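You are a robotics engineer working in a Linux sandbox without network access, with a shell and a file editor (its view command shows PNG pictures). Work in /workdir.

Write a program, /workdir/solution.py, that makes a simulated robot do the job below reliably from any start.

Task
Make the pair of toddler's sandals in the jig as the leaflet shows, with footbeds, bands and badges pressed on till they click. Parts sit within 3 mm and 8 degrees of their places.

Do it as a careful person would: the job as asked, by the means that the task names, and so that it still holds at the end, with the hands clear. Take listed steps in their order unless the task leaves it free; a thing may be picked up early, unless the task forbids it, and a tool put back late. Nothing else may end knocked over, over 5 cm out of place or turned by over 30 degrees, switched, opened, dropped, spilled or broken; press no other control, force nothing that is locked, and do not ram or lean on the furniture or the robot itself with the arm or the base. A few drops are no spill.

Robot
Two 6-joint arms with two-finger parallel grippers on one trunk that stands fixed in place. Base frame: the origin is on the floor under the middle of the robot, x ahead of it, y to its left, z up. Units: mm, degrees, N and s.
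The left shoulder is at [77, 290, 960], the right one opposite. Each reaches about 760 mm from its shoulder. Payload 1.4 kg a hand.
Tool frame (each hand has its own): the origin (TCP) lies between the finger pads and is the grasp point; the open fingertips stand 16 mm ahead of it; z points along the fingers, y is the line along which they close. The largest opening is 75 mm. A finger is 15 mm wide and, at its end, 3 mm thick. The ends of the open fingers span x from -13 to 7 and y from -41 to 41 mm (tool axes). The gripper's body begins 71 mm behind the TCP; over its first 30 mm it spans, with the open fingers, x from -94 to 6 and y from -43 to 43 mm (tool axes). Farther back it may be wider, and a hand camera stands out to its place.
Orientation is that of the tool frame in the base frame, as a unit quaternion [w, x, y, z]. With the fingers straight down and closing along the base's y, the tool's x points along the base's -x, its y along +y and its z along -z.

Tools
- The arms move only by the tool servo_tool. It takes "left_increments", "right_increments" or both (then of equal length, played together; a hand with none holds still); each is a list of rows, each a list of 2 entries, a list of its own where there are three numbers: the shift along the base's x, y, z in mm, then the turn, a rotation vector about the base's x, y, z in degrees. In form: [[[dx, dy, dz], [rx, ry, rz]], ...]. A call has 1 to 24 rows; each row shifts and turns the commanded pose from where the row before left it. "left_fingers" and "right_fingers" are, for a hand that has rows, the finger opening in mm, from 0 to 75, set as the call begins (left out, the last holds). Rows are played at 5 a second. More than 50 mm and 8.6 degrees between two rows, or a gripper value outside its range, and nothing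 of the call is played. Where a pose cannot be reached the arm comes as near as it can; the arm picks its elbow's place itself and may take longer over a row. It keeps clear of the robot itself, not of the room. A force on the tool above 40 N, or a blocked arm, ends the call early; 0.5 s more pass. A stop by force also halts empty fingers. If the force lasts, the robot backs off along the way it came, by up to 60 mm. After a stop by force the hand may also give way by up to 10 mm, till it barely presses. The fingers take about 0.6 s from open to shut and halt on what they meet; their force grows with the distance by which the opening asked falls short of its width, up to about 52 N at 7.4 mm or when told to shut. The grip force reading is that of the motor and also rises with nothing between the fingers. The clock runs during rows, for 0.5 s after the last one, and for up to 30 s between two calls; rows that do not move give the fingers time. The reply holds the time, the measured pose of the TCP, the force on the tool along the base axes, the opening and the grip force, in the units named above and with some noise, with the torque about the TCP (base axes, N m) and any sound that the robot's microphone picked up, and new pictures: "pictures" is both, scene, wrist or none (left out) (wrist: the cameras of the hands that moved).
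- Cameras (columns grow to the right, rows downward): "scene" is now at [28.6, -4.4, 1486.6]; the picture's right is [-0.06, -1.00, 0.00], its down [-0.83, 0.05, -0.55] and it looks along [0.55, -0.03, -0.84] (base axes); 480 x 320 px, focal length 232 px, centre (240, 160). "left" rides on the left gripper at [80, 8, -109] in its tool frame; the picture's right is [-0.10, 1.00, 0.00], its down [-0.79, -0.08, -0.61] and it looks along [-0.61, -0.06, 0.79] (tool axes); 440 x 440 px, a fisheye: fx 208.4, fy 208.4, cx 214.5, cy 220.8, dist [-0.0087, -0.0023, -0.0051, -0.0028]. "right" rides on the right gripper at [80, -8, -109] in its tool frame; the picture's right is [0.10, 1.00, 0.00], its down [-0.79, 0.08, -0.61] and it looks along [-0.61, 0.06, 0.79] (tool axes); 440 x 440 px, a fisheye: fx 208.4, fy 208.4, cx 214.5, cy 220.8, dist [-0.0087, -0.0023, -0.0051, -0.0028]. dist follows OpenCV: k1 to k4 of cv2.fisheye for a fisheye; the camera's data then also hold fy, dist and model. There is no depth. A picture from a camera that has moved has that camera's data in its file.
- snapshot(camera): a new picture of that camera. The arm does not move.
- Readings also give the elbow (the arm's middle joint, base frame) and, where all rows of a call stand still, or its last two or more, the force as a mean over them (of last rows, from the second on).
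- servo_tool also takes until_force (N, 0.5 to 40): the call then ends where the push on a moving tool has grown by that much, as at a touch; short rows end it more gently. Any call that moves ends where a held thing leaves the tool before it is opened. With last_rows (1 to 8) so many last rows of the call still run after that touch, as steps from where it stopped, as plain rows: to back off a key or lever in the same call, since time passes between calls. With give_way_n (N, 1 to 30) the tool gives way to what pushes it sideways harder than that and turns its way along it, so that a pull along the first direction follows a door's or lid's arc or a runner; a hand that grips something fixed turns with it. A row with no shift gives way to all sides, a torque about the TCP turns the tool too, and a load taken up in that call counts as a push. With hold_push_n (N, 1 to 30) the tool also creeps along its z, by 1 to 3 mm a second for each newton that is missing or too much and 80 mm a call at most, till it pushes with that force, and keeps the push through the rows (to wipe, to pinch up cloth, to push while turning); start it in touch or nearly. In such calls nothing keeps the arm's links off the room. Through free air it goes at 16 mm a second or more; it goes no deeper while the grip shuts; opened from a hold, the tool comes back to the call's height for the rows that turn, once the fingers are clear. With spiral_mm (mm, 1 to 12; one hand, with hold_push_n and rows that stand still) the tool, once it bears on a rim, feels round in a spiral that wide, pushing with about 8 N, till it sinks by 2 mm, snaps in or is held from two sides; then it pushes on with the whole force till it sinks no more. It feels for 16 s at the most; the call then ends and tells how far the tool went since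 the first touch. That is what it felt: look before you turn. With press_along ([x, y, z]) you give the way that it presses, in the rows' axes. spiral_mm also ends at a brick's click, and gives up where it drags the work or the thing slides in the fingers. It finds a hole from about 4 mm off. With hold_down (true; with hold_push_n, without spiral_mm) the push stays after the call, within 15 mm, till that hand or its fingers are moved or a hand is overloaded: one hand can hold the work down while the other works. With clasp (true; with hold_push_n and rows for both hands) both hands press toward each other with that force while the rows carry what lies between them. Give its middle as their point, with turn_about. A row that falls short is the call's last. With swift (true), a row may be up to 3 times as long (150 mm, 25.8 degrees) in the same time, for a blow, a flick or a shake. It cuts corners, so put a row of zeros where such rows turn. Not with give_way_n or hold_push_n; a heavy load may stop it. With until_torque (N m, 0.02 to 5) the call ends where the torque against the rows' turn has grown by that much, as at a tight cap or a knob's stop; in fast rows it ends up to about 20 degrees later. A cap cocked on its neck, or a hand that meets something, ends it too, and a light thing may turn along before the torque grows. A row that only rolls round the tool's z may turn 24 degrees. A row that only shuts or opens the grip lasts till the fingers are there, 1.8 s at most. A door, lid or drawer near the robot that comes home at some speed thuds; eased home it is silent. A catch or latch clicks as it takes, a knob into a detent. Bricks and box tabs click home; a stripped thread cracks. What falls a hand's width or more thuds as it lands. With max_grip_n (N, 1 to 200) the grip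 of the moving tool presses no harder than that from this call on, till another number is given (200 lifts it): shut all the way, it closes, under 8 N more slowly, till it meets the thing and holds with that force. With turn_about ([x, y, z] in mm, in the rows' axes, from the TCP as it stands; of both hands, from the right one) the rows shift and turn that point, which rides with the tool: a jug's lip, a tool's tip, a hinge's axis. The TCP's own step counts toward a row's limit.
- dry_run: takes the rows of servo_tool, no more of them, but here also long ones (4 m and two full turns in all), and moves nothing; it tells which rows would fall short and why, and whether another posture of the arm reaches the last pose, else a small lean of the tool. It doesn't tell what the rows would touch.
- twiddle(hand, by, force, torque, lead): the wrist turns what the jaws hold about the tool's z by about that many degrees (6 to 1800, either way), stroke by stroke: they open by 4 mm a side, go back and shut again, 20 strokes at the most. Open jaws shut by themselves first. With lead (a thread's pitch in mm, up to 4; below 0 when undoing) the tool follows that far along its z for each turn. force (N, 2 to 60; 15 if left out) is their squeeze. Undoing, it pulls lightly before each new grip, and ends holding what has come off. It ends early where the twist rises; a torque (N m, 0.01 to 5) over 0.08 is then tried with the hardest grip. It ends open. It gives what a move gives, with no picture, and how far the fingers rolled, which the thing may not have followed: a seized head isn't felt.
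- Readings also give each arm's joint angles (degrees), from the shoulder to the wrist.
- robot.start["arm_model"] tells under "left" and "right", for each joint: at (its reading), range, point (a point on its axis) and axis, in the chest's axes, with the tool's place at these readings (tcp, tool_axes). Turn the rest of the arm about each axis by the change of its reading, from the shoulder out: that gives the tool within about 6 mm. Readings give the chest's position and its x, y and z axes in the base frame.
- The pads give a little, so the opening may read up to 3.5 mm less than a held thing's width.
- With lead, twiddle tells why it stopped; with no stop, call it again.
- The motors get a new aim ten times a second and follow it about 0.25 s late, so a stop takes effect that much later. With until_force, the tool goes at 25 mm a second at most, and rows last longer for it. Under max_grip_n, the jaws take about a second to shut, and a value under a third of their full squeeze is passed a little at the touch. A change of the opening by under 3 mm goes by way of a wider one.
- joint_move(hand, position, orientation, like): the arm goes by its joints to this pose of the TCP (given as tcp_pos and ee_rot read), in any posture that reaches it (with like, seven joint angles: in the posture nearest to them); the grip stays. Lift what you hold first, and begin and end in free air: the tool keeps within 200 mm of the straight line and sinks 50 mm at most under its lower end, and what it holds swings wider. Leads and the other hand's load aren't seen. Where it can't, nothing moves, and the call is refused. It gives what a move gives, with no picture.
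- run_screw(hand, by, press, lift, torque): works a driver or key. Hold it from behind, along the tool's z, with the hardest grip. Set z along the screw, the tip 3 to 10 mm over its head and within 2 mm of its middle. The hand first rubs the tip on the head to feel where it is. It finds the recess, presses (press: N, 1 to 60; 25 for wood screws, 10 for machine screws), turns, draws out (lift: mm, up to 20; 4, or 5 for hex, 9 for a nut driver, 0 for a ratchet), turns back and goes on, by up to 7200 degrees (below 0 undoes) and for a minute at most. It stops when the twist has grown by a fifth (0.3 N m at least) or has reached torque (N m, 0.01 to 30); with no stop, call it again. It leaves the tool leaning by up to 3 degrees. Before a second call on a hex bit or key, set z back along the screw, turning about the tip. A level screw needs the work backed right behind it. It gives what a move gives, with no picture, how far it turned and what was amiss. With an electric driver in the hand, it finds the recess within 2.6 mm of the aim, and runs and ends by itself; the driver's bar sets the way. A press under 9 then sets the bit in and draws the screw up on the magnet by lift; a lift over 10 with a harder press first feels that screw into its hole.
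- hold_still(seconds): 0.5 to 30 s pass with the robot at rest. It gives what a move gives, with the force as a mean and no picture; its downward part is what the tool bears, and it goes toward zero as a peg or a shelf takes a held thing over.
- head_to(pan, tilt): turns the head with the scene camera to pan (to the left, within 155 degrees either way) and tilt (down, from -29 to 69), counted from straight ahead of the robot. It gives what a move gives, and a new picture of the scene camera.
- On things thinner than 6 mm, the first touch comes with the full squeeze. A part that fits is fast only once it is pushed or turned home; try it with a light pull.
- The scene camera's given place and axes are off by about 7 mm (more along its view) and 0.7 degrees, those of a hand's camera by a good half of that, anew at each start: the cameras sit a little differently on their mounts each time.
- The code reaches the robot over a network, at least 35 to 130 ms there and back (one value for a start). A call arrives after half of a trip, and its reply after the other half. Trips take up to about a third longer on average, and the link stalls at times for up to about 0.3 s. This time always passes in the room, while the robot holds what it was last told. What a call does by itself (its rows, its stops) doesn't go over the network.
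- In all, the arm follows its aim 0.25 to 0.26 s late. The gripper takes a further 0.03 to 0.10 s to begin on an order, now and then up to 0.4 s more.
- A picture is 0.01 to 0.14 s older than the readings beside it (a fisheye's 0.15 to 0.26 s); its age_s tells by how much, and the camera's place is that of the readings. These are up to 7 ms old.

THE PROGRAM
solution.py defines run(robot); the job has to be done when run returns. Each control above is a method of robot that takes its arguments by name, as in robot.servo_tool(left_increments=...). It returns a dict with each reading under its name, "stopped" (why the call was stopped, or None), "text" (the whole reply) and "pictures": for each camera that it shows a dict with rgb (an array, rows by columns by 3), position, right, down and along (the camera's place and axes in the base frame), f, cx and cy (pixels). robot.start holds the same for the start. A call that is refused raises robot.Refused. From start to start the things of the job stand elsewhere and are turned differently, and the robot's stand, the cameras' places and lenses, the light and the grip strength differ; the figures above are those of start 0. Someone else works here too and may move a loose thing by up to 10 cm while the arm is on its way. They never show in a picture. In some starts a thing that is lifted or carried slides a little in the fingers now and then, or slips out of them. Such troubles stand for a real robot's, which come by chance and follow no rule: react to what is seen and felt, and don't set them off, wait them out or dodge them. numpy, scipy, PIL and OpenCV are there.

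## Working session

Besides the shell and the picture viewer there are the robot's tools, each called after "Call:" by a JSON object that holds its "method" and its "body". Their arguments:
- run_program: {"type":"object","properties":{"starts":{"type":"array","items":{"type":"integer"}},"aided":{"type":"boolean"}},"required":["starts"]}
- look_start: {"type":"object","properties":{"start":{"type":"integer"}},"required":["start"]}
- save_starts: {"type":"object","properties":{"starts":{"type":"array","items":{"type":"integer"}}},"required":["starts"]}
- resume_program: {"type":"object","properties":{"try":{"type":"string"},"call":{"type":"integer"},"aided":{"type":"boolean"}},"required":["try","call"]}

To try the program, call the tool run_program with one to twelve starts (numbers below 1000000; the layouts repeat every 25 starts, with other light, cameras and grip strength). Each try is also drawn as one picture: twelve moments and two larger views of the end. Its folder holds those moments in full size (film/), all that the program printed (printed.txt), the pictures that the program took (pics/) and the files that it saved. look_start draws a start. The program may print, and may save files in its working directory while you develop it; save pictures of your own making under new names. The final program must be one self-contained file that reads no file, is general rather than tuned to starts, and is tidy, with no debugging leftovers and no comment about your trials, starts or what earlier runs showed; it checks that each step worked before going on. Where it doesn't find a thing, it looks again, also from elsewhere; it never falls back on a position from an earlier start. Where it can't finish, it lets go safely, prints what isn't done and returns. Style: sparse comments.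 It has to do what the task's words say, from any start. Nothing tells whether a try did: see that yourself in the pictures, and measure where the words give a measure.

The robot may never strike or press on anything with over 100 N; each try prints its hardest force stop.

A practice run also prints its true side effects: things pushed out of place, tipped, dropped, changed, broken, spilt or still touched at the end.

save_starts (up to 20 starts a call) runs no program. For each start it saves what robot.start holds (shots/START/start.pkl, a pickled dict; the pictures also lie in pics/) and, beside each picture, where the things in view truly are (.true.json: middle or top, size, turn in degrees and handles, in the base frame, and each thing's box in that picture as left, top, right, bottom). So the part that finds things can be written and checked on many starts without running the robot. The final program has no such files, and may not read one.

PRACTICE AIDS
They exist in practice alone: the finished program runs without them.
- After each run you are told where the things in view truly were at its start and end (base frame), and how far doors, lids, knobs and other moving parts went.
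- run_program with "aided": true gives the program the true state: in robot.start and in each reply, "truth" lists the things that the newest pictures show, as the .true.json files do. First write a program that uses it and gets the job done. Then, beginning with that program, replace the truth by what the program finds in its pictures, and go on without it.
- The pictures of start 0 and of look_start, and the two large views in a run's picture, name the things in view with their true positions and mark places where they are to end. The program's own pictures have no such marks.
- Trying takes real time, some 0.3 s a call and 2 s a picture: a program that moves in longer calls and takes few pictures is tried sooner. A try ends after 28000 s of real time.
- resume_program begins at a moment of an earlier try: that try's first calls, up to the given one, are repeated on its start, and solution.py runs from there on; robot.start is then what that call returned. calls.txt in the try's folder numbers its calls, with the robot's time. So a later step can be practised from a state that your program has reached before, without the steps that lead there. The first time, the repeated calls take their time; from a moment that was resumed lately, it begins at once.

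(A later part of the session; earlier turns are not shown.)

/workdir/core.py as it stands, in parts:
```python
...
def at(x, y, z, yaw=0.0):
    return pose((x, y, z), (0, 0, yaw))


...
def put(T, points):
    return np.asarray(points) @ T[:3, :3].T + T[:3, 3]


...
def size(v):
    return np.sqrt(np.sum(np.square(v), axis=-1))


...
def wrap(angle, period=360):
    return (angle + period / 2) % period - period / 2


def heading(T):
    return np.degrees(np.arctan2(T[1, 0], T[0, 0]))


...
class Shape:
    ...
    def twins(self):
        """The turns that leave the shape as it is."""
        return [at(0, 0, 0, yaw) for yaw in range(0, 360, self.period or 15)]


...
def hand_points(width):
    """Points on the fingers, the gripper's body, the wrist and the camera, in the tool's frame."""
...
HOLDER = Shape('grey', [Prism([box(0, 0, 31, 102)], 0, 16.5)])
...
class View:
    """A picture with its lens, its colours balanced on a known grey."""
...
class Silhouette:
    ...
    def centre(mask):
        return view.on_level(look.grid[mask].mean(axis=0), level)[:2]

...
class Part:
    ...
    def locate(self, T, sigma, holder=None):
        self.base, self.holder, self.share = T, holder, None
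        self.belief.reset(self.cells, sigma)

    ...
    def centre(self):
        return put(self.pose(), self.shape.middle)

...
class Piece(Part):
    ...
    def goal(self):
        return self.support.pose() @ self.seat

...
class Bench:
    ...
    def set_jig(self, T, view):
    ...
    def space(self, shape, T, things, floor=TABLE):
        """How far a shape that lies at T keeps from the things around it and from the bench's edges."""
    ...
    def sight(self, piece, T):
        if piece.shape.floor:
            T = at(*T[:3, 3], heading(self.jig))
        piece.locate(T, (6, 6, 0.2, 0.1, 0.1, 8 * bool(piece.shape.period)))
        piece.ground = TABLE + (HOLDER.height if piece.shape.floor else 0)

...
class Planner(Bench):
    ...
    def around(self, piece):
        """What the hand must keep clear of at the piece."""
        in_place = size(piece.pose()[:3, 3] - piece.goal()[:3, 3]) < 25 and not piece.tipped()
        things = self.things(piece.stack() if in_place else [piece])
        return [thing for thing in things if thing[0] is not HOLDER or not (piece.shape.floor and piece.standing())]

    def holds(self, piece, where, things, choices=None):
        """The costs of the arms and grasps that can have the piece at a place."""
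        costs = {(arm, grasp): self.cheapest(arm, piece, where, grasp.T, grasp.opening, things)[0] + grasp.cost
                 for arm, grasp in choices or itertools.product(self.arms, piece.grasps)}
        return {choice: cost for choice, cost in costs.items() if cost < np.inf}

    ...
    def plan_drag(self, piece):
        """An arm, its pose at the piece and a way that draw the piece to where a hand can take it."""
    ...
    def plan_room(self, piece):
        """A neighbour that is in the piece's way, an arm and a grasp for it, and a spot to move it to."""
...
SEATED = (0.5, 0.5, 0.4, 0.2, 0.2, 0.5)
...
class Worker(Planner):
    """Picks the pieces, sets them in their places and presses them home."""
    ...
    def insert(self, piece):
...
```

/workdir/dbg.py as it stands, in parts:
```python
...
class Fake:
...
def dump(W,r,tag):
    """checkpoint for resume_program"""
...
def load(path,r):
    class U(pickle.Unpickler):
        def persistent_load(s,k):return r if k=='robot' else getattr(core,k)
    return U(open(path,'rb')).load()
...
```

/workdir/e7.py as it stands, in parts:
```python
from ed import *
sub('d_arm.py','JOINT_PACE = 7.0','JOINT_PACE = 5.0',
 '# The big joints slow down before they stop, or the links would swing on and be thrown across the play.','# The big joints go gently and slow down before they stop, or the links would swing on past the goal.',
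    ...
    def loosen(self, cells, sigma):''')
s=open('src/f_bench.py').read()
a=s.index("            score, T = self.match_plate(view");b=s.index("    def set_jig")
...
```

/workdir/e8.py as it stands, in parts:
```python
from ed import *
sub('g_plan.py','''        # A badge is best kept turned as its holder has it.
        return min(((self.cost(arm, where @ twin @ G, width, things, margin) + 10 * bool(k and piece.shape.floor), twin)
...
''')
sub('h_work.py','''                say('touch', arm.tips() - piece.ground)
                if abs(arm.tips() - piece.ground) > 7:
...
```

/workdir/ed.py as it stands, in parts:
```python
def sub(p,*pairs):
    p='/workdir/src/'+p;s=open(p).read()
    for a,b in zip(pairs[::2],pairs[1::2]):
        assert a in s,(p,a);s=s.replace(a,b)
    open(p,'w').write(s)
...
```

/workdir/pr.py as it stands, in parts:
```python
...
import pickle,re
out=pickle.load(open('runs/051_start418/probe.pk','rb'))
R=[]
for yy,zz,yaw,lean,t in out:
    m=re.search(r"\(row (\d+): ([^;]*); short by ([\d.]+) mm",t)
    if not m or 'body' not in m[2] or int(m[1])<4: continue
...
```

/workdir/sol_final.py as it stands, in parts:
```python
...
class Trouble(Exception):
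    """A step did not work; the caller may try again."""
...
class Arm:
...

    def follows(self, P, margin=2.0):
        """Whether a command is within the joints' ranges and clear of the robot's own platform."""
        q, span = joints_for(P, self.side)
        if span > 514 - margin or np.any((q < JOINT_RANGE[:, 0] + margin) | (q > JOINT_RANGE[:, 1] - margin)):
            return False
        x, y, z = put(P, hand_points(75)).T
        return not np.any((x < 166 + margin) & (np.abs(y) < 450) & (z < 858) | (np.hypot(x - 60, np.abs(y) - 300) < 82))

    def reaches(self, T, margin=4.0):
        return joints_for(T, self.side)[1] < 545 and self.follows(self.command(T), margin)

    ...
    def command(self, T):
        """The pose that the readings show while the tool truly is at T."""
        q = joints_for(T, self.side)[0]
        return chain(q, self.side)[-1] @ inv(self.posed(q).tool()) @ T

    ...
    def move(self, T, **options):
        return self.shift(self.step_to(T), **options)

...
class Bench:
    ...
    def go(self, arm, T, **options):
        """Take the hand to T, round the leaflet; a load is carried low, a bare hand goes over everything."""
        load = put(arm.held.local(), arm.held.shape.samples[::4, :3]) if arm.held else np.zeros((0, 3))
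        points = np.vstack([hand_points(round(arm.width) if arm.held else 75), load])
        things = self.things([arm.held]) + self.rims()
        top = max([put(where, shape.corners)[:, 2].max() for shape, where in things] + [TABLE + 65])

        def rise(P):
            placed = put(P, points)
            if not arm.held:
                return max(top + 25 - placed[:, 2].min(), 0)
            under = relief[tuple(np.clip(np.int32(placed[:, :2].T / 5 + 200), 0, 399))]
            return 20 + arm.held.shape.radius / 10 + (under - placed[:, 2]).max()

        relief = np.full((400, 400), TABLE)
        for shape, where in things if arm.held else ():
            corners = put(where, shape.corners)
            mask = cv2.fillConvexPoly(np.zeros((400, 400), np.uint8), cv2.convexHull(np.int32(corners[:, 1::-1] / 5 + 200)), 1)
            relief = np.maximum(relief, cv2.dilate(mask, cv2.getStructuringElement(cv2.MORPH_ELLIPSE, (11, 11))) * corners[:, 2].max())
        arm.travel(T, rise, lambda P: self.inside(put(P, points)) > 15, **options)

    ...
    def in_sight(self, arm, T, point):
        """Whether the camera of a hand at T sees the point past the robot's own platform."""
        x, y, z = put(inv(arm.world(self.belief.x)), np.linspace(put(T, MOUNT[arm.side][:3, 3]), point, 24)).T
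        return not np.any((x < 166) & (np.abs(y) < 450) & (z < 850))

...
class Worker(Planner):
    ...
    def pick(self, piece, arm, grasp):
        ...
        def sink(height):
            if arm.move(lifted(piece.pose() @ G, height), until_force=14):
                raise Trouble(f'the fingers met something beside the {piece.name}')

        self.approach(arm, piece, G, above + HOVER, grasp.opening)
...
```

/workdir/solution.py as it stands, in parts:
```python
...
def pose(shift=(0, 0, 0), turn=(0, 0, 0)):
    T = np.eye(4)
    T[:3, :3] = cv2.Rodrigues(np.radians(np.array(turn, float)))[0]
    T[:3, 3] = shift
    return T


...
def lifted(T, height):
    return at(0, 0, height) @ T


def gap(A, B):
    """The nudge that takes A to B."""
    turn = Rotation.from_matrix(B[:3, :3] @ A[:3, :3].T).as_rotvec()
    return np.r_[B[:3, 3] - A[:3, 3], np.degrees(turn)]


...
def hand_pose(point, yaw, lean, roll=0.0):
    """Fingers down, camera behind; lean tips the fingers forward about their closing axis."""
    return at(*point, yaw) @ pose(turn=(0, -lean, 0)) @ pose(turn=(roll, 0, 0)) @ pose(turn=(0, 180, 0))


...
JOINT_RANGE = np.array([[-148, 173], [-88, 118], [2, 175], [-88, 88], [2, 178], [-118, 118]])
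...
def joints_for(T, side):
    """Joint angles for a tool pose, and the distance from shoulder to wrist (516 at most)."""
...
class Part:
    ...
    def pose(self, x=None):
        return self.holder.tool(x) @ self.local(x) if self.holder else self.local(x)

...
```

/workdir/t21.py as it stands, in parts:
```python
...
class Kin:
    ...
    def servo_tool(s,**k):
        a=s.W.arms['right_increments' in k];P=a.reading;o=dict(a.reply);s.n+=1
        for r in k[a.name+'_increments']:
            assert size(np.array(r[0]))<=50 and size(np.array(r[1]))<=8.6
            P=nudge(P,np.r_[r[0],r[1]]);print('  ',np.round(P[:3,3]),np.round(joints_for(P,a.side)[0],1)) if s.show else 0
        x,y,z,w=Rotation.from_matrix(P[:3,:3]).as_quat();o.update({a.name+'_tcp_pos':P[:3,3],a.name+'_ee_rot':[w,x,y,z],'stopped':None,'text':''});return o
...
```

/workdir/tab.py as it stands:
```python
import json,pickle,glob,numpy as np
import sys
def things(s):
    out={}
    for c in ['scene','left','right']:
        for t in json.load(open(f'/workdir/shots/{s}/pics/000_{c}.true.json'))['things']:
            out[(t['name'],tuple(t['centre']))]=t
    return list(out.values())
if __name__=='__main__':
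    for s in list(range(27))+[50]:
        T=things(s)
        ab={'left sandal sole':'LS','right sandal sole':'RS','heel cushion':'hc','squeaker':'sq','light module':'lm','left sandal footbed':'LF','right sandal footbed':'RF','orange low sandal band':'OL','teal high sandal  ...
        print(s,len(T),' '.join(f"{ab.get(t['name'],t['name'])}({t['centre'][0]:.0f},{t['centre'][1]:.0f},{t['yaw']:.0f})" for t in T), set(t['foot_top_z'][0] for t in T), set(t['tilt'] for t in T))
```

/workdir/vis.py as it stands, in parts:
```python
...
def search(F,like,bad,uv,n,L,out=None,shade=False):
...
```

```bash
cd /workdir; cat plantest.py | head -70; sed -n '/^class Planner/,/^class Worker/p' solution.py; ls shots | wc -l
```

```text
import sys; sys.path.insert(0,'/workdir')
from dbg import *
from tab import things
def world(s):
    st=pickle.load(open(f'/workdir/shots/{s}/start.pkl','rb'));W=Worker(Fake(st));T=things(s)
    b=[t['centre'] for t in T if 'star' in t['name']][0];J=at(b[0]+176,b[1]+30.6,740)
    v=st['pictures']['scene'];rgb=v['rgb']+1.0
    W.set_jig(J,View(v,np.median(rgb/rgb.sum(axis=2,keepdims=True),axis=(0,1))))
    x,y,a={3:(287,-21,0),6:(283,-128,-2),12:(264,18,1),15:(287,46,-1),17:(260,-27,3),20:(234,98,0),21:(266,40,-3),22:(271,21,1),0:(265,-27,3),16:(242,0,-3)}.get(s,(280,0,0));W.leaflet=J@at(x,y,0,a)
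    W.obstacles[HOLDER]=J@at(-176,0,0);used=set()
    for p in W.pieces:
        key=p.name.split()[-1]
        C=[t for t in T if key in t['name'] and (key!='band' or p.shape.colour in t['name'] and p.name.split()[1] in t['name']) and (key not in('sole','footbed') or p.name.split()[0] in t['name']) and (key!='badge' or p.name.split()[1] in t['name']) and id(t) not in used]
        if key=='module':C=[t for t in C if 'light' in t['name']]
        if not C:continue
        t=max(C,key=lambda t:p.side*t['centre'][1]);used.add(id(t))
        W.sight(p,at(*t['centre'][:2],740+p.shape.floor,t['yaw']+90)@pose(-p.shape.middle*(1,1,0)))
    return W
if __name__=='__main__':
  for s in map(int,sys.argv[1:]):
    W=world(s);t0=time.time();out=[];worst=0
    for p in W.pieces:
        if p.base is not None:
          seq=[]
          for k in range(7):
            t=time.time()
            try:
              for W.margin in(5,2.5,1.2):
                plan=W.plan(p)
                room=not plan and W.plan_room(p)
                stroke=not(plan or room) and W.plan_drag(p)
                if plan or room or stroke:break
              else:raise Trouble()
              if W.margin<5:seq.append(f'M{W.margin}')
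              if room:seq.append(f'room[{room[0].name}]');W.sight(room[0],room[3])
              elif not plan:
                arm,G,way,end=stroke;G=inv(p.pose())@G;seq.append(f'drag{arm.name[0]}({size(way):.0f},lean{np.degrees(np.arccos(-G[2,2])):.0f})');W.sight(p,end)
              elif plan[2] is not None:seq.append(f'stage{plan[0].name[0]}{plan[1].lean}/{plan[1].width:.0f}({plan[2][0,3]:.0f},{plan[2][1,3]:.0f},{heading(plan[2]):.0f})');W.sight(p,plan[2])
              else:
                if seq or plan[1].lean>40:seq.append(f'{plan[0].name[0]}{plan[1].lean}')
                break
            except Trouble as e:seq.append('FAIL');break
            finally:worst=max(worst,time.time()-t)
          if seq:out.append(p.name+': '+' '.join(seq))
        p.locate(p.goal(),SEATED);p.done=True
    print(s,f'{time.time()-t0:.0f}s worst {worst:.0f}s',' | '.join(out),flush=True)
class Planner(Bench):
    """Chooses arms, grasps and spots."""
    margin = 5.0

    def cost(self, arm, T, width, things, margin=None):
        """How awkward it is to have the hand at T; infinite where it cannot be there."""
        margin = margin or self.margin
        if size(T[:2, 3] - self.arms[arm.side > 0].rest[:2, 3]) < 260 + 2 * margin:
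            return np.inf
        if not (arm.reaches(T, margin) and arm.reaches(lifted(T, 55), margin) and self.in_sight(arm, T, T[:3, 3])):
            return np.inf
        room = self.room(T, width, things)
        if room < margin / 4 - 0.5 or put(T, TIP_CORNERS)[:, 2].min() - abs(T[2, 1]) * width / 2 < TABLE + 0.5:
            return np.inf
        q, span = arm.joints(T)
        strain = (q[5] / 110) ** 2 + max(span - 480, 0) / 30 + 12 * T[2, 1] ** 2 * (width > 0)
        sight = put(T, np.linspace(PINCH, MOUNT[arm.side][:3, 3], 16)[1:])
        return 6 / np.clip(room, 0.5, 12) + strain + 1.5 * self.mishaps(arm, T) + 4 * (clearance(sight, things, T) < 0)

    def cheapest(self, arm, piece, where, G, width, things, margin=None):
        """The least cost of holding the piece at a place with the tool at G, and the twin pose that has it."""
        # A badge is best kept turned as its holder has it.
        kept = piece.shape.floor and piece.standing() and (margin or self.margin) > 2
        return min(((self.cost(arm, where @ twin @ G, width, things, margin) + 10 * bool(k and piece.shape.floor), twin)
                    for k, twin in enumerate(piece.shape.twins()[:1 if kept else None])), key=lambda item: item[0])

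    def around(self, piece):
        """What the hand must keep clear of at the piece."""
        in_place = size(piece.pose()[:3, 3] - piece.goal()[:3, 3]) < 25 and not piece.tipped()
        things = self.things(piece.stack() if in_place else [piece])
        return [thing for thing in things if thing[0] is not HOLDER or not (piece.shape.floor and piece.standing())]

    def holds(self, piece, where, things, choices=None):
        """The costs of the arms and grasps that can have the piece at a place."""
        costs = {(arm, grasp): self.cheapest(arm, piece, where, grasp.T, grasp.opening, things)[0] + grasp.cost
                 for arm, grasp in choices or itertools.product(self.arms, piece.grasps)}
        return {choice: cost for choice, cost in costs.items() if cost < np.inf}

    def places(self, piece):
        """Places on the bench, the handiest first."""
        here = piece.centre()[:2]
        places = [here] + [put(self.jig, (x, y, 0))[:2] for x in range(-200, 161, 20) for y in range(-460, 461, 20)]
        return sorted((p for p in places if awkwardness(p) < 170),
                      key=lambda p: size(p - here) / 4 + size(p - self.jig[:2, 3]) / 4 + awkwardness(p))

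    def spots(self, piece):
        """Free poses in which the piece can stand on the bench."""
        things = self.things([piece])
        for least, stride in ((16, 2), (8, 1)):
            for place, yaw in itertools.product(self.places(piece)[::stride], range(0, piece.shape.period or 1, 20)):
                spot = at(*place, TABLE, yaw) @ pose(-piece.shape.middle * (1, 1, 0))
                if self.space(piece.shape, spot, things) > least:
                    yield spot

    def stations(self, arm, piece):
        """Free places, each turned the way that lets the hand lean far both forward and back."""
        things, hands = self.things([piece]), [Grasp(Grip(0, 0, 0, 0, 4), lean).T for lean in (-32, 46)]
        for least, place, swing in itertools.product((38, 22), self.places(piece)[::2], (0, -45, 45, -90, 90)):
            station = at(*place, TABLE, arm.bearing(place) + swing)
            if (all(self.cost(arm, station @ T, 75, things) < 5 for T in hands)
                    and self.space(piece.shape, station, things) > least):
                yield station

    def righted(self, arm, piece, grasp, station):
        """The cost and the pose of laying a piece down at a station, as upright as that grasp allows."""
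        shape, things, choices = piece.shape, self.things([piece]), []
        for lean in range(-46, 59, 4):
            T = station @ Grasp(Grip(0, 0, 0, 0, 1), lean).T
            T = lifted(T, max(TABLE - put(T @ inv(grasp.T), shape.corners)[:, 2].min(), 0))
            tilt = tilt_of(T @ inv(grasp.T))
            fall = min(abs(tilt - rest) for rest in shape.rests + (0,) * (not shape.floor))
            choices.append((tilt / 10 + fall / (8 if shape.small else 4), T))
        return min(((cost + self.cost(arm, T, grasp.opening, things) / 3, T @ inv(grasp.T)) for cost, T in choices),
                   key=lambda choice: choice[0])

    def plan_turn(self, piece):
        """An arm, a grasp and a spot that right a tipped piece, or else bring it to where that can be done."""
        plans, things = [], self.around(piece)
        for arm in self.arms:
            takes = [(self.cost(arm, piece.pose() @ grasp.T, grasp.opening, things), grasp) for grasp in piece.turning_grasps()]
            takes = [take for take in takes if take[0] < np.inf]
            for station in itertools.islice(self.stations(arm, piece), 1 if takes else 0):
                for cost, grasp in takes:
                    more, spot = self.righted(arm, piece, grasp, station)
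                    plans.append((cost / 3 + more + (piece.pose() @ grasp.T)[2, 3] / 5, arm, grasp, spot))
        return min((plan for plan in plans if plan[0] < np.inf), key=lambda plan: plan[0], default=[None])[1:]

    def plan(self, piece):
        """An arm and a grasp for the piece, and a spot where it must be taken anew, if any."""
        if not piece.tipped():
            return self.plan_fit(piece)
        return piece.shape.floor and self.plan_fit(piece) or self.plan_turn(piece)

    def plan_fit(self, piece):
        takes = self.holds(piece, piece.pose(), self.around(piece))
        gives = self.holds(piece, piece.goal(), self.things(piece.stack()),
                           [(arm, grasp) for arm in self.arms for grasp in piece.grasps if grasp.final])
        # The wrist yields when leaning fingers press down.
        gives = {choice: cost + max(choice[1].lean - 20, 0) / 4 for choice, cost in gives.items()}
        plans = [(takes[choice] + gives[choice], *choice, None) for choice in takes if choice in gives]
        loss = min([plan[0] for plan in plans], default=np.inf) - min(takes.values(), default=0) - min(gives.values(), default=0)
        # A badge cannot stand on the bench.
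        if takes and gives and loss > 4.5 and not piece.shape.floor:
            choices = sorted(takes, key=takes.get)[:8] + sorted(gives, key=gives.get)[:5]
            for spot in self.spots(piece):
                costs = self.holds(piece, spot, self.things([piece]), choices)
                first = [(takes[choice] + costs[choice], *choice) for choice in costs if choice in takes]
                second = [gives[choice] + costs[choice] for choice in costs if choice in gives]
                if first and second:
                    cost, arm, grasp = min(first, key=lambda item: item[0])
                    plans.append((cost + min(second) + 3, arm, grasp, spot))
                if len(plans) > 8:
                    break
        return min(plans, key=lambda plan: plan[0], default=[None])[1:]

    def pointing(self, point, things, way=STILL[:3], yaw=None):
        """The cost, arm and pose that put the shut fingertips on a point and draw them along a way."""
        best = np.inf, None, None
        for arm, lean, spin in itertools.product(self.arms, (8, 22, 35, 45, 52, 58, 63, 67), (0, 90, -90)):
            for swing in (0, -45, 45, -90, 90) if yaw is None else [wrap(yaw - arm.bearing(point))]:
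                penalty = lean / (25 if way.any() else 8) + abs(swing) / 60 + abs(spin) / 90
                if penalty < best[0]:
                    T = hand_pose(point, arm.bearing(point) + swing, lean) @ pose((0, 0, -TIP), (0, 0, spin))
                    T = lifted(T, point[2] - put(T, TIP_CORNERS)[:, 2].min())
                    cost = penalty + self.cost(arm, T, 0, things, min(self.margin, 3))
                    for share in (1, 0.5):
                        cost += cost < best[0] and self.cost(arm, pose(way * share) @ T, 0, things, 1.8 * self.margin) / 2
                    best = min(best, (cost, arm, T), key=lambda item: item[0])
        return best

    def strokes(self, piece):
        """Points to hook the piece at, ways to draw it, where it ends then and the yaw that the hand needs."""
        things, start = self.things([piece]), piece.pose()
        least = min(8, self.space(piece.shape, start, things) - 1)
        beyond = 3 + self.margin * (1.8 if piece.shape.small else 0.8)
        for (x, y, radius), side, turn in itertools.product(() if piece.tipped() else piece.hooks, range(0, 360, 20), (0, -30, 30)):
            ray = put(at(x, y, piece.shape.height - 5, side), lattice((radius * 0.6, radius * 1.4 + 16, 32), (0, 0, 1), (0, 0, 1)))
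            point = next((p for p in ray if not radius or piece.shape.distance(EYE, [p]) > beyond), None)
            if point is None or turn and radius < 20:
                continue
            yaw, end = heading(start) + side + turn, start
            step = put(at(0, 0, 0, yaw), (-10, 0, 0))
            for count in range(1, 10 if radius else 13):
                end = dragged(end, point if radius else (x, y, 0), piece.shape.middle, piece.shape.radius / 2, step)
                if self.space(piece.shape, end, things) < least:
                    break
                if count % 3 == 0:
                    yield put(start, point), step * (count + 0.5 + beyond / 10), end, yaw if radius else None

    def plan_drag(self, piece):
        """An arm, its pose at the piece and a way that draw the piece to where a hand can take it."""
        things, choices = self.things([piece]), []
        for point, way, end, yaw in sorted(self.strokes(piece), key=lambda stroke: awkwardness(stroke[2][:2, 3])):
            cost, arm, T = self.pointing(point, things, way, yaw)
            if arm:
                takes = self.holds(piece, end, things)
                ease = min(takes.values()) - min(len(takes), 8) if takes else 20
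                choices.append((ease + awkwardness(end[:2, 3]) / 30 + cost / 2 + size(way) / 100, arm, T, way, end))
            if len(choices) > 25:
                break
        return min(choices, key=lambda choice: choice[0], default=[None])[1:]

    def plan_room(self, piece):
        """A neighbour that is in the piece's way, an arm and a grasp for it, and a spot to move it to."""
        loose = [p for p in self.known() if p is not piece and not p.done and not p.shape.floor]
        for other in sorted(loose, key=lambda p: size(p.centre() - piece.centre()) + p.shape.radius)[:7]:
            here, other.base = other.base, None
            plan = self.plan(piece)
            other.base = here
            takes = plan and self.holds(other, other.pose(), self.around(other))
            for spot in self.spots(other) if takes else ():
                if min(size(spot[:2, 3] - T[:2, 3]) for T in (piece.pose(), plan[2]) if T is not None) > 170:
                    costs = self.holds(other, spot, self.things([other]), takes)
                    if costs and min(costs.values()) < 3:
                        return other, *min(costs, key=lambda choice: costs[choice] + takes[choice]), spot
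        return None


# ---------------------------------------------------------------- the work

HOVER = 22.0
IN_HAND = (0.6, 0.25, 0.6, 0.5, 0.6, 0.5)
SLIDE = (2.5, 0.3, 2.5, 0.5, 4, 0.5)
SEATED = (0.5, 0.5, 0.4, 0.2, 0.2, 0.5)
PECKS = (0, 0, -1.6, 1.6, -3.2, 3.2)
ATTEMPTS = 24


class Worker(Planner):
28
```

```bash
cd /workdir; cp sol_final_047.py solution.py; cat >> solution.py <<'E'

def run(robot):
    import pickle,re
    Z=[[0,0,0],[0,0,0]]
    r=robot.servo_tool(right_increments=[[[20,0,40],[0,0,0]]]*4+[Z]*3,right_fingers=36)
    r=robot.servo_tool(left_increments=[[[0,0,0],[0,0,8]]]*11+[Z]*3,left_fingers=75)
    rng=np.random.default_rng(1); out=[]
    for name,side in(('right',-1),('left',1)):
      w,x,y,z=r[name+'_ee_rot']
      T0=pose(r[name+'_tcp_pos'],np.degrees(Rotation.from_quat([x,y,z,w]).as_rotvec()))
      n=0
      while n<200:
        yy=side*rng.uniform(100,430); zz=rng.uniform(755,810); yaw=side*rng.uniform(70,160); lean=rng.choice([12,20,4,28,-5,34,45,-14,-24])
        Ps=[hand_pose((x,yy,zz),yaw,lean) for x in np.arange(340,340-22*8,-8.0)]
        def ok(P):
            q,s=joints_for(P,side); return s<510 and np.all((q>JOINT_RANGE[:,0]+2)&(q<JOINT_RANGE[:,1]-2))
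        if not (ok(Ps[0]) and ok(Ps[12])): continue
        path=[T0,lifted(Ps[0],100)]+Ps
        rows=[gap(A,B) for A,B in zip(path,path[1:])]
        try: t=robot.dry_run(**{name+'_increments':[[g[:3].tolist(),g[3:].tolist()] for g in rows]})['text']
        except robot.Refused as e: t='REF '+str(e)
        out.append((side,r[name+'_width'],yy,zz,yaw,lean,t));n+=1
    pickle.dump(out,open('probe.pk','wb'))
E
```

```text
(no output)
```

Call:
{"method": "resume_program", "body": {"try": "048_start418", "call": 426}}

```text
start 418: the program ran to its end; ended at 844 s after 402 calls; force stops 0; side effects: sandal right instep is still touched; picture: runs/052_start418/film.png
truly, at the start (base frame, mm): left sandal sole middle [467.0, 67.0, 752.0], turned 100.0 degrees; heel cushion middle [658.0, 145.0, 748.0], turned -65.0 degrees; squeaker middle [332.0, 111.0, 748.0], turned 70.0 degrees; light module middle [633.0, 342.0, 748.0], turned -71.0 degrees; right sandal sole middle [481.0, -310.0, 752.0], turned 92.0 degrees; heel cushion middle [466.0, -430.0, 748.0], turned 0.0 degrees; squeaker middle [350.0, -447.0, 748.0], turned 83.0 degrees; light module middle [318.0, -366.0, 748.0], turned 29.0 degrees; left sandal footbed middle [470.0, 249.0, 747.0], turned -75.0 degrees; orange low sandal band middle [347.0, 381.0, 763.0], turned -177.0 degrees; teal high sandal band middle [295.0, 260.0, 769.0], turned 99.0 degrees; yellow star badge middle [265.0, -131.0, 759.0], turned -90.0 degrees; right sandal footbed middle [646.0, -444.0, 747.0], turned 76.0 degrees; teal low sandal band middle [289.0, -230.0, 763.0], turned 58.0 degrees; orange high sandal band middle [237.0, -350.0, 769.0], turned -12.0 degrees; purple flower badge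 middle [265.0, -70.0, 759.0], turned -90.0 degrees
truly, at the end (base frame, mm): left sandal sole middle [442.0, -38.0, 764.0], turned -90.0 degrees; right sandal sole middle [441.0, -162.0, 764.0], turned -91.0 degrees; left sandal footbed middle [442.0, -38.0, 777.0], turned -90.0 degrees; orange low sandal band middle [476.0, -38.0, 796.0], turned 90.0 degrees; teal high sandal band middle [432.0, -38.0, 802.0], turned 90.0 degrees; yellow star badge middle [265.0, -131.0, 759.0], turned -90.0 degrees; right sandal footbed middle [441.0, -162.0, 777.0], turned -90.0 degrees; teal low sandal band middle [476.0, -162.0, 796.0], turned 90.0 degrees; orange high sandal band middle [316.0, -352.0, 927.0], turned -12.0 degrees; purple flower badge middle [265.0, -70.0, 759.0], turned -90.0 degrees; sealer handle middle [280.0, -650.0, 751.0], turned -90.0 degrees; clamp strip middle [440.0, -627.0, 753.0], turned 0.0 degrees; clamp strip middle [440.0, -675.0, 753.0], turned 0.0 degrees
```

```bash
cd /workdir; cp sol_final_047.py solution.py; cat > pr4.py <<'E'
from core import *
import pickle,re
out=pickle.load(open('runs/052_start418/probe.pk','rb'))+[(-1,75,*o) for o in pickle.load(open('runs/051_start418/probe.pk','rb'))]
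np.set_printoptions(suppress=True,linewidth=150,precision=0)
G={}
def mx(P,pts):
    p=put(P,pts); s=(p[:,2]<858)&(np.abs(p[:,1])<450); return np.where(s,p[:,0],999).min()
for side,w,yy,zz,yaw,lean,t in out:
    m=re.search(r"\(row (\d+): ([^;]*); short by ([\d.]+) mm",t)
    if not m or 'body' not in m[2] or int(m[1])<4 or abs(yy)>430 or side*yaw<70: continue
    x=340-8*(int(m[1])-2)+float(m[3]);P=hand_pose((x,yy,zz),yaw,lean);w=round(w)
    p=put(P,hand_points(75))
    if np.hypot(p[:,0]-60,np.abs(p[:,1])-300).min()<90: continue
    def kn(w): return [(x,s*(w/2+y),z) for s in(1,-1) for x,y,z in((-90,28,-45),(-55,20,-35))]
    G.setdefault((side,w),[]).append((mx(P,hand_points(75)),mx(P,hand_points(w)),mx(P,np.vstack([hand_points(w),kn(w)])),mx(P,np.vstack([hand_points(75),kn(75)])),mx(P,np.vstack([hand_points(75),kn(w)]))))
for k,v in G.items():
    print(k,len(v));print(np.percentile(v,[0,10,50,75,90,100],axis=0).T)
E
python3 pr4.py
```

```text
(-1, 55) 198
[[139. 151. 154. 164. 170. 179.]
 [139. 160. 163. 168. 175. 192.]
 [139. 159. 162. 163. 165. 173.]
 [137. 149. 152. 154. 157. 164.]
 [139. 151. 154. 160. 163. 173.]]
(1, 72) 199
[[150. 162. 164. 174. 180. 189.]
 [150. 163. 166. 174. 180. 190.]
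 [150. 162. 164. 166. 168. 176.]
 [149. 161. 163. 164. 167. 174.]
 [150. 161. 163. 165. 168. 174.]]
(-1, 75) 54
[[159. 160. 162. 174. 179. 187.]
 [159. 160. 162. 174. 179. 187.]
 [151. 159. 161. 163. 164. 167.]
 [151. 159. 161. 163. 164. 167.]
 [151. 159. 161. 163. 164. 167.]]
```

```bash
cd /workdir; cp -r src src_047; cat > e9.py <<'E'
from ed import sub
sub('d_arm.py','''    def follows(self, P, margin=2.0):''','''    def follows(self, P, margin, width):''',
'''        x, y, z = put(P, hand_points(75)).T
''','''        # The robot's own guard takes the fingers for thicker than they are.
        knuckles = [(x, side * (width / 2 + y), z) for side in (1, -1) for x, y, z in ((-90, 25, -45), (-55, 17, -35))]
        x, y, z = put(P, np.vstack([hand_points(75), knuckles])).T
''',
'''    def reaches(self, T, margin=4.0):
        return joints_for(T, self.side)[1] < 545 and self.follows(self.command(T), margin)''',
'''    def reaches(self, T, margin, width=75):
        return joints_for(T, self.side)[1] < 545 and self.follows(self.command(T), margin, width)''')
sub('g_plan.py','''        if not (arm.reaches(T, margin) and arm.reaches(lifted(T, 55), margin) and self.in_sight(arm, T, T[:3, 3])):''',
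'''        if not (arm.reaches(T, margin, width) and arm.reaches(lifted(T, 55), margin) and self.in_sight(arm, T, T[:3, 3])):''')
sub('h_work.py','''            if arm.move(lifted(piece.pose() @ G, height), until_force=14):
                raise Trouble(f'the fingers met something beside the {piece.name}')
''','''            stopped = arm.move(lifted(piece.pose() @ G, height), until_force=14)
            if stopped:
                raise Trouble(f'the fingers did not get down to the {piece.name}: {stopped}')
''')
sub('f_bench.py','''            relief = np.maximum(relief, cv2.dilate(mask, cv2.getStructuringElement(cv2.MORPH_ELLIPSE, (11, 11))) * corners[:, 2].max())
''','''            mask = cv2.dilate(mask, cv2.getStructuringElement(cv2.MORPH_ELLIPSE, (11, 11)))
            relief = np.maximum(relief, mask * corners[:, 2].max())
''')
E
cat ed.py; python3 e9.py; python3 final.py; diff sol_final.py sol_final_047.py; grep -n "reaches(\|follows(" sol_final.py | grep -v "reaches=" ; cat tab.py | head -20
```

```text
def sub(p,*pairs):
    p='/workdir/src/'+p;s=open(p).read()
    for a,b in zip(pairs[::2],pairs[1::2]):
        assert a in s,(p,a);s=s.replace(a,b)
    open(p,'w').write(s)
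def between(p,a,b,new):
    p='/workdir/src/'+p;s=open(p).read();i=s.index(a);j=s.index(b,i) if b else len(s)
    open(p,'w').write(s[:i]+new+s[j:])
unused ['_'] ['run']
long [] 2086
851c851
<     def follows(self, P, margin, width):
---
>     def follows(self, P, margin=2.0):
856,858c856
<         # The robot's own guard takes the fingers for thicker than they are.
<         knuckles = [(x, side * (width / 2 + y), z) for side in (1, -1) for x, y, z in ((-90, 25, -45), (-55, 17, -35))]
<         x, y, z = put(P, np.vstack([hand_points(75), knuckles])).T
---
>         x, y, z = put(P, hand_points(75)).T
861,862c859,860
<     def reaches(self, T, margin, width=75):
<         return joints_for(T, self.side)[1] < 545 and self.follows(self.command(T), margin, width)
---
>     def reaches(self, T, margin=4.0):
>         return joints_for(T, self.side)[1] < 545 and self.follows(self.command(T), margin)
1183,1184c1181
<             mask = cv2.dilate(mask, cv2.getStructuringElement(cv2.MORPH_ELLIPSE, (11, 11)))
<             relief = np.maximum(relief, mask * corners[:, 2].max())
---
>             relief = np.maximum(relief, cv2.dilate(mask, cv2.getStructuringElement(cv2.MORPH_ELLIPSE, (11, 11))) * corners[:, 2].max())
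1561c1558
<         if not (arm.reaches(T, margin, width) and arm.reaches(lifted(T, 55), margin) and self.in_sight(arm, T, T[:3, 3])):
---
>         if not (arm.reaches(T, margin) and arm.reaches(lifted(T, 55), margin) and self.in_sight(arm, T, T[:3, 3])):
1772,1774c1769,1770
<             stopped = arm.move(lifted(piece.pose() @ G, height), until_force=14)
<             if stopped:
<                 raise Trouble(f'the fingers did not get down to the {piece.name}: {stopped}')
---
>             if arm.move(lifted(piece.pose() @ G, height), until_force=14):
>                 raise Trouble(f'the fingers met something beside the {piece.name}')
851:    def follows(self, P, margin, width):
861:    def reaches(self, T, margin, width=75):
862:        return joints_for(T, self.side)[1] < 545 and self.follows(self.command(T), margin, width)
924:            if self.reaches(P, 3) and clear(P):
1273:            self.go(arm, views.pop(next(n for n, T in enumerate(views) if arm.reaches(T, 10))), width=75)
1316:                if (arm.reaches(T, 8) and T[2, 3] > TABLE + 75 and self.in_sight(arm, T, point)
1561:        if not (arm.reaches(T, margin, width) and arm.reaches(lifted(T, 55), margin) and self.in_sight(arm, T, T[:3, 3])):
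import json,pickle,glob,numpy as np
import sys
def things(s):
    out={}
    for c in ['scene','left','right']:
        for t in json.load(open(f'/workdir/shots/{s}/pics/000_{c}.true.json'))['things']:
            out[(t['name'],tuple(t['centre']))]=t
    return list(out.values())
if __name__=='__main__':
    for s in list(range(27))+[50]:
        T=things(s)
        ab={'left sandal sole':'LS','right sandal sole':'RS','heel cushion':'hc','squeaker':'sq','light module':'lm','left sandal footbed':'LF','right sandal footbed':'RF','orange low sandal band':'OL','teal high sandal band':'TH','teal low sandal band':'TL','orange high sandal band':'OH','yellow star badge':'YS','purple flower badge':'PF'}
        print(s,len(T),' '.join(f"{ab.get(t['name'],t['name'])}({t['centre'][0]:.0f},{t['centre'][1]:.0f},{t['yaw']:.0f})" for t in T), set(t['foot_top_z'][0] for t in T), set(t['tilt'] for t in T))
```

```bash
cd /workdir; cat > dist.py <<'E'
from tab import things
import numpy as np,collections
D=collections.defaultdict(list);J=[]
for s in range(25):
    T=things(s);b=[t['centre'] for t in T if 'star' in t['name']][0];j=np.array([b[0]+176,b[1]+30.6]);J.append(j)
    for t in T:
        k=t['name'].split()[-1]
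        if k in('sole','footbed','band','cushion','squeaker') or t['name']=='light module':
            c=np.array(t['centre'][:2]);D[k].append((*(c-j),min(np.hypot(c[0]-60,abs(c[1])-300),999),c[0],t['yaw'],s))
print(collections.Counter(tuple(np.round(j/10).astype(int)*10) for j in J))
np.set_printoptions(suppress=True,precision=0,linewidth=150)
for k,v in D.items():
    v=np.array(v);print(k,len(v),'dx',np.percentile(v[:,0],[0,10,50,90,100]),'|dy|',np.percentile(abs(v[:,1]),[0,10,50,90,100]),'r',np.percentile(v[:,2],[0,10,50,90,97,100]),'x',v[:,3].min())
import pickle;pickle.dump((dict(D),J),open('dist.pk','wb'))
E
python3 dist.py
```

```text
Counter({(np.int64(490), np.int64(-50)): 6, (np.int64(440), np.int64(-100)): 5, (np.int64(490), np.int64(50)): 3, (np.int64(540), np.int64(0)): 3, (np.int64(590), np.int64(-50)): 2, (np.int64(440), np.int64(0)): 2, (np.int64(490), np.int64(250)): 1, (np.int64(440), np.int64(50)): 1, (np.int64(390), np.int64(-100)): 1, (np.int64(540), np.int64(-50)): 1})
sole 50 dx [-210.  -49.   23.   64.  194.] |dy| [163. 173. 198. 236. 435.] r [220. 384. 467. 542. 580. 682.] x 206.0
cushion 49 dx [-195. -183.  -48.  125.  227.] |dy| [ 77. 242. 382. 463. 486.] r [189. 252. 426. 587. 616. 661.] x 246.0
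squeaker 49 dx [-207. -191. -111.   97.  193.] |dy| [ 97. 145. 347. 456. 504.] r [176. 241. 353. 543. 562. 585.] x 236.0
module 48 dx [-205. -191. -117.  142.  192.] |dy| [ 91. 148. 315. 442. 468.] r [229. 256. 354. 545. 632. 728.] x 264.0
footbed 50 dx [-118.  -21.   32.  149.  231.] |dy| [217. 290. 328. 364. 404.] r [283. 393. 466. 584. 626. 712.] x 323.0
band 99 dx [-218. -197. -151.   85.  216.] |dy| [ 43. 150. 307. 449. 481.] r [146. 230. 309. 532. 639. 689.] x 202.0
```

```bash
cd /workdir; cat > mc.py <<'E'
import sys; sys.path.insert(0,'/workdir')
from dbg import *
D,JJ=pickle.load(open('/workdir/dist.pk','rb'))
st=pickle.load(open('/workdir/shots/4/start.pkl','rb'))
def world(seed):
    rng=np.random.default_rng(seed);W=Worker(Fake(st))
    j=JJ[rng.integers(25)].copy()
    if rng.random()<0.35: j=np.array([rng.choice([391,441,491,541,591]),rng.choice([-150,-100,-50,0,50,100,150,200,250])],float)
    J=at(*j,740);v=st['pictures']['scene'];rgb=v['rgb']+1.0
    W.set_jig(J,View(v,np.median(rgb/rgb.sum(axis=2,keepdims=True),axis=(0,1))))
    W.leaflet=J@at(rng.uniform(240,287),rng.normal(0,50),0,rng.normal(0,2))
    W.obstacles[HOLDER]=J@at(-176,0,0)
    for a in W.arms:
        W.belief.x[a.zero]=rng.normal(0,1.8,6);W.belief.x[a.stand]=rng.normal(0,1,6)*(6,6,6,.6,.6,.8)
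    for p in sorted(W.pieces,key=lambda p:-p.shape.radius):
        key=p.name.split()[-1]
        if key=='badge':
            W.sight(p,J@at(-176,-30.5*p.side,p.shape.floor));continue
        for k in range(3000):
            dx,dy,_,_,yaw,_=D[key][rng.integers(len(D[key]))];s=20+k/10
            c=j+(dx+rng.normal(0,s),p.side*abs(dy)+rng.normal(0,s))
            yaw=yaw+90+rng.normal(0,15) if key in('sole','footbed') else rng.uniform(0,360)
            T=at(*c,740,yaw)@pose(-p.shape.middle*(1,1,0))
            if np.hypot(c[0]-60,abs(c[1])-300)<730 and W.space(p.shape,T,W.things([p]))>9: break
        W.sight(p,T)
    return W
def solve(W,verbose=False):
    out=[];worst=0;bad=False
    for p in W.pieces:
        seq=[];c=p.centre();h=heading(p.pose())
        for k in range(9):
            t=time.time()
            try:
              for W.margin in(5,2.5,1.2):
                plan=W.plan(p)
                room=not plan and W.plan_room(p)
                stroke=not(plan or room) and W.plan_drag(p)
                if plan or room or stroke:break
              else:raise Trouble()
              if W.margin<5:seq.append(f'M{W.margin}')
              if room:seq.append(f'room[{room[0].name}]');W.sight(room[0],room[3])
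              elif not plan:
                arm,G,way,end=stroke;seq.append(f'drag{arm.name[0]}({size(way):.0f})');W.sight(p,end)
              elif plan[2] is not None:seq.append(f'stage{plan[0].name[0]}');W.sight(p,plan[2])
              else:break
            except Trouble as e:seq.append('FAIL');bad=True;break
            finally:worst=max(worst,time.time()-t)
        else: seq.append('LOOP');bad=True
        if seq and seq not in(['stagel'],['stager']):out.append(f'{p.name}({c[0]:.0f},{c[1]:.0f},{h:.0f} r{np.hypot(c[0]-60,abs(c[1])-300):.0f}): '+' '.join(seq))
        p.locate(p.goal(),SEATED);p.done=True
    return bad,worst,out
if __name__=='__main__':
  for s in range(int(sys.argv[1]),int(sys.argv[2])):
    W=world(s);t0=time.time();bad,worst,out=solve(W)
    print(s,'BAD' if bad else 'ok',W.jig[:2,3].round(),f'{time.time()-t0:.0f}s worst {worst:.0f}s',' | '.join(out),flush=True)
E
export OMP_NUM_THREADS=1; (timeout 560 python3 mc.py 0 100 > mc_a.txt 2>&1 &); timeout 560 python3 mc.py 100 200 > mc_b.txt 2>&1; cat mc_a.txt mc_b.txt | cut -c1-330
```

```text
0 ok [541. -50.] 14s worst 6s left light module(765,384,-15 r710): dragl(107)
1 ok [541.  -0.] 17s worst 5s right footbed(752,-360,177 r695): dragr(102) stager
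2 ok [441.   0.] 9s worst 1s 
3 ok [ 391. -100.] 12s worst 2s 
4 ok [ 441. -100.] 17s worst 3s left light module(249,237,-108 r199): room[left low band] stagel | right footbed(639,-463,-77 r602): dragr(102)
5 ok [ 441. -100.] 8s worst 1s 
6 ok [491. 250.] 18s worst 5s 
7 ok [491. -50.] 13s worst 3s 
8 ok [441.  -0.] 9s worst 2s 
9 ok [ 591. -100.] 24s worst 6s left squeaker(728,279,141 r668): room[left high band] | left heel cushion(726,45,-96 r713): dragl(107) | right footbed(751,-463,-99 r709): dragr(102) stager
10 ok [591. 200.] 29s worst 5s left footbed(687,571,-163 r683): dragl(102) stagel
11 ok [ 441. -100.] 14s worst 3s right light module(642,-545,-8 r632): room[right high band] stager
12 ok [491. -50.] 20s worst 9s 
13 ok [541.  -0.] 12s worst 5s 
14 ok [ 441. -100.] 7s worst 1s 
15 ok [491. -50.] 17s worst 8s 
16 ok [491. -50.] 17s worst 3s 
17 ok [591.  50.] 13s worst 3s 
18 ok [541.  -0.] 11s worst 2s 
19 BAD [ 441. -100.] 18s worst 5s right footbed(694,-466,85 r655): dragr(42) FAIL
20 ok [541.  -0.] 15s worst 8s 
21 BAD [ 391. -100.] 12s worst 1s left high band(200,194,-29 r176): FAIL
22 ok [441. 250.] 9s worst 1s 
23 ok [591. -50.] 8s worst 1s 
24 ok [ 441. -100.] 18s worst 8s 
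25 ok [391. -50.] 21s worst 8s 
26 ok [491.   0.] 9s worst 1s 
27 ok [541. 250.] 29s worst 9s right footbed(734,-107,-72 r701): dragr(102) stager
28 ok [ 441. -100.] 10s worst 1s 
29 ok [491. -50.] 18s worst 7s 
30 ok [441.  50.] 9s worst 2s 
31 ok [591. 100.] 15s worst 6s right heel cushion(707,-48,86 r694): dragr(107)
32 ok [491.  50.] 13s worst 3s left footbed(716,377,161 r660): dragl(102) stagel
33 ok [491.  50.] 12s worst 2s left light module(705,476,142 r668): dragl(107)
34 ok [491. 250.] 16s worst 3s 
35 ok [441.  50.] 9s worst 2s 
36 ok [ 441. -100.] 8s worst 1s 
37 ok [ 441. -100.] 10s worst 1s 
38 ok [491.   0.] 11s worst 1s right light module(697,-474,65 r660): room[right high band] stager
100 ok [491. -50.] 26s worst 18s 
101 ok [ 391. -100.] 12s worst 2s 
102 ok [541.  -0.] 7s worst 1s 
103 ok [441. 150.] 12s worst 3s 
104 ok [441.  -0.] 11s worst 2s 
105 ok [491. -50.] 18s worst 9s 
106 ok [ 591. -100.] 19s worst 6s 
107 ok [441.  50.] 14s worst 3s 
108 ok [591. -50.] 9s worst 1s 
109 ok [491. -50.] 22s worst 8s 
110 ok [ 441. -100.] 9s worst 2s 
111 ok [391. 150.] 26s worst 16s 
112 ok [491.  50.] 16s worst 7s 
113 ok [391. 150.] 7s worst 2s 
114 ok [ 541. -150.] 38s worst 15s 
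115 ok [491. -50.] 12s worst 3s right footbed(688,-421,-88 r640): dragr(102)
116 ok [541.  -0.] 8s worst 1s 
117 ok [ 591. -100.] 8s worst 2s 
118 ok [ 441. -100.] 9s worst 3s 
119 ok [441.  -0.] 8s worst 1s 
120 ok [591. 100.] 15s worst 4s left squeaker(725,513,111 r699): dragl(107)
121 ok [ 541. -150.] 20s worst 3s right footbed(693,-513,-93 r667): dragr(102)
122 ok [591.  50.] 29s worst 11s right footbed(582,-339,-92 r523): dragr(72) stager
123 ok [541. 250.] 9s worst 1s 
124 ok [491.  50.] 28s worst 14s 
125 ok [541.  -0.] 21s worst 12s 
126 BAD [ 391. -100.] 15s worst 6s right light module(211,-352,-85 r159): FAIL
127 BAD [391.   0.] 11s worst 2s left low band(196,285,-31 r137): FAIL
128 ok [441.  -0.] 10s worst 1s 
129 ok [441. 150.] 8s worst 1s 
130 ok [491. 200.] 23s worst 8s left sole(689,575,168 r687): dragl(102) dragl(72) stagel
131 ok [541.  -0.] 8s worst 1s 
132 ok [491.  50.] 10s worst 2s 
133 ok [491. -50.] 12s worst 2s right footbed(658,-458,-103 r618): dragr(102)
134 ok [491. -50.] 19s worst 6s 
135 ok [491. -50.] 8s worst 1s 
136 ok [ 391. -100.] 9s worst 1s 
```

```bash
cd /workdir; cat > mcd.py <<'E'
from mc import *
def why(W,arm,T,width,things,margin):
    r=[]
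    if size(T[:2,3]-W.arms[arm.side>0].rest[:2,3])<260+2*margin:r.append('other')
    for tag,X in(('',T),('up',lifted(T,55))):
        if joints_for(X,arm.side)[1]>=545: r.append(tag+'far');continue
        P=arm.command(X);q,span=joints_for(P,arm.side)
        if span>514-margin:r.append(f'{tag}span{span:.0f}')
        b=np.nonzero((q<JOINT_RANGE[:,0]+margin)|(q>JOINT_RANGE[:,1]-margin))[0]
        if len(b):r.append(tag+' '.join(f'q{k+1}={q[k]:.0f}' for k in b))
        for w in {75,round(width)}:
          x,y,z=put(P,hand_points(w)).T;s=(np.abs(y)<450)&(z<858)
          if s.any() and x[s].min()<166+margin:r.append(f'{tag}plat{w}:{x[s].min():.0f}')
        if np.hypot(x-60,np.abs(y)-300).min()<82:r.append(f'{tag}col{np.hypot(x-60,np.abs(y)-300).min():.0f}')
    if not W.in_sight(arm,T,T[:3,3]):r.append('sight')
    room=W.room(T,width,things)
    if room<margin/4-.5:r.append(f'room{room:.0f}')
    return r
if __name__=='__main__':
  W=world(int(sys.argv[1]));name=sys.argv[2]
  for p in W.pieces:
    if p.name==name:break
    p.locate(p.goal(),SEATED);p.done=True
  W.margin=1.2;R=[]
  print('takes',len(W.holds(p,p.pose(),W.around(p))),[(q.name,q.centre()[:2].round()) for q in W.pieces if q is not p and size(q.centre()-p.centre())<130])
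  for arm in W.arms:
    for g in p.grasps:
      for tw in p.shape.twins():
        T=p.pose()@tw@g.T;r=why(W,arm,T,g.opening,W.around(p),1.2)
        R.append((len(r),arm.name,round(wrap(np.degrees(np.arctan2(T[1,1],T[0,1]))-90)),g.lean,round(g.width),r))
  R.sort(key=lambda r:r[0])
  for r in [r for r in R if not any('far' in x or 'q6' in x for x in r[-1])][:int(sys.argv[3])]:print(r)
E
export OMP_NUM_THREADS=1; python3 mcd.py 126 "right light module" 16; python3 mcd.py 127 "left low band" 16; python3 mcd.py 21 "left high band" 20;  python3 mcd.py 19 "right footbed" 10
```

```text
takes 0 [('right low band', array([ 293., -344.]))]
(4, 'right', -85, -24, 30, ['plat48:139', 'plat75:126', 'upplat48:153', 'upplat75:140'])
(4, 'right', -85, -33, 30, ['plat48:143', 'plat75:129', 'upplat48:155', 'upplat75:143'])
(5, 'right', 5, -24, 22, ['plat40:157', 'plat75:155', 'upplat40:161', 'upplat75:159', 'room-8'])
(5, 'right', 5, -33, 22, ['plat40:159', 'plat75:157', 'upplat40:162', 'upplat75:160', 'room-11'])
(6, 'right', -85, 12, 30, ['plat48:124', 'plat75:111', 'col56', 'upplat48:136', 'upplat75:123', 'upcol61'])
(6, 'right', 95, 12, 30, ['plat48:127', 'plat75:114', 'col69', 'upplat48:138', 'upplat75:125', 'upcol74'])
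(6, 'right', -85, 20, 30, ['plat48:121', 'plat75:108', 'col52', 'upplat48:134', 'upplat75:120', 'upcol57'])
(6, 'right', -85, 4, 30, ['plat48:127', 'plat75:114', 'col60', 'upplat48:143', 'upplat75:130', 'upcol65'])
(6, 'right', 95, 4, 30, ['plat48:123', 'plat75:112', 'col67', 'upplat48:136', 'upplat75:127', 'upcol72'])
(6, 'right', -85, 28, 30, ['plat48:119', 'plat75:106', 'col49', 'upplat48:132', 'upplat75:118', 'upcol54'])
(6, 'right', -85, -5, 30, ['plat48:131', 'plat75:118', 'col67', 'upplat48:146', 'upplat75:133', 'upcol71'])
(6, 'right', 95, -5, 30, ['plat48:119', 'plat75:110', 'col64', 'upplat48:140', 'upplat75:126', 'upcol70'])
(6, 'right', -85, 34, 30, ['plat48:118', 'plat75:105', 'col48', 'upplat48:131', 'upplat75:117', 'upcol52'])
(6, 'right', -85, 40, 30, ['plat48:117', 'plat75:104', 'col47', 'upplat48:122', 'upplat75:109', 'upcol51'])
(6, 'right', -85, 45, 30, ['plat48:117', 'plat75:104', 'col47', 'upplat48:122', 'upplat75:108', 'upcol50'])
(6, 'right', -85, -14, 30, ['plat48:135', 'plat75:122', 'col74', 'upplat48:149', 'upplat75:136', 'upcol78'])
takes 0 [('left high band', array([216., 179.]))]
(2, 'left', -31, -24, 69, ['plat75:157', 'upplat75:160'])
(2, 'left', -31, -33, 69, ['plat75:158', 'upplat75:161'])
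(3, 'right', 83, 28, 28, ['other', 'plat75:144', 'plat70:147'])
(3, 'right', 83, 34, 28, ['other', 'plat75:144', 'plat70:146'])
(3, 'right', 83, 40, 28, ['other', 'plat75:144', 'plat70:146'])
(3, 'right', 83, 45, 28, ['other', 'plat75:143', 'plat70:146'])
(3, 'right', 83, 49, 28, ['other', 'plat75:143', 'plat70:146'])
(3, 'right', 83, 55, 28, ['other', 'plat75:143', 'plat70:145'])
(3, 'right', 83, 61, 28, ['other', 'plat75:143', 'plat70:145'])
(4, 'left', -31, -5, 69, ['plat75:157', 'col47', 'upplat75:161', 'upcol50'])
(4, 'left', 59, -5, 28, ['plat75:132', 'plat46:145', 'upplat75:147', 'upplat46:160'])
(4, 'left', -31, -14, 69, ['plat75:157', 'col64', 'upplat75:160', 'upcol67'])
(4, 'left', 59, -14, 28, ['plat75:137', 'plat46:150', 'upplat75:149', 'upplat46:162'])
(4, 'left', 59, -24, 28, ['plat75:132', 'plat46:145', 'upplat75:139', 'upplat46:152'])
(4, 'left', 59, -24, 28, ['plat75:143', 'plat46:156', 'upplat75:150', 'upplat46:162'])
(4, 'left', 35, -24, 28, ['plat75:153', 'plat70:154', 'upplat75:156', 'upplat70:157'])
takes 0 []
(1, 'right', 151, 34, 60, ['other'])
(1, 'right', 151, 40, 60, ['other'])
(1, 'right', 151, 45, 60, ['other'])
(1, 'right', 151, 49, 60, ['other'])
(1, 'right', -29, -24, 60, ['other'])
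(1, 'right', 151, 55, 60, ['other'])
(1, 'right', -29, -33, 60, ['other'])
(2, 'left', -29, -14, 60, ['plat75:153', 'upplat75:154'])
(2, 'left', -29, -24, 60, ['plat75:153', 'upplat75:154'])
(2, 'left', -29, -33, 60, ['plat75:154', 'upplat75:155'])
(2, 'right', 151, 12, 60, ['other', 'plat75:129'])
(2, 'right', 151, 20, 60, ['other', 'plat75:146'])
(2, 'right', 151, 28, 60, ['other', 'plat75:158'])
(2, 'right', -29, -5, 60, ['other', 'sight'])
(2, 'right', -29, -14, 60, ['other', 'sight'])
(2, 'right', 151, 61, 60, ['other', 'room-1'])
(2, 'right', 151, 67, 60, ['other', 'room-16'])
(3, 'left', -119, 12, 28, ['plat75:129', 'plat46:141', 'upplat75:155'])
(3, 'left', -119, 20, 28, ['plat75:144', 'plat46:156', 'upplat75:156'])
(3, 'left', -119, 28, 28, ['plat75:149', 'plat46:161', 'upplat75:157'])
takes 0 [('right high band', array([ 614., -482.]))]
```

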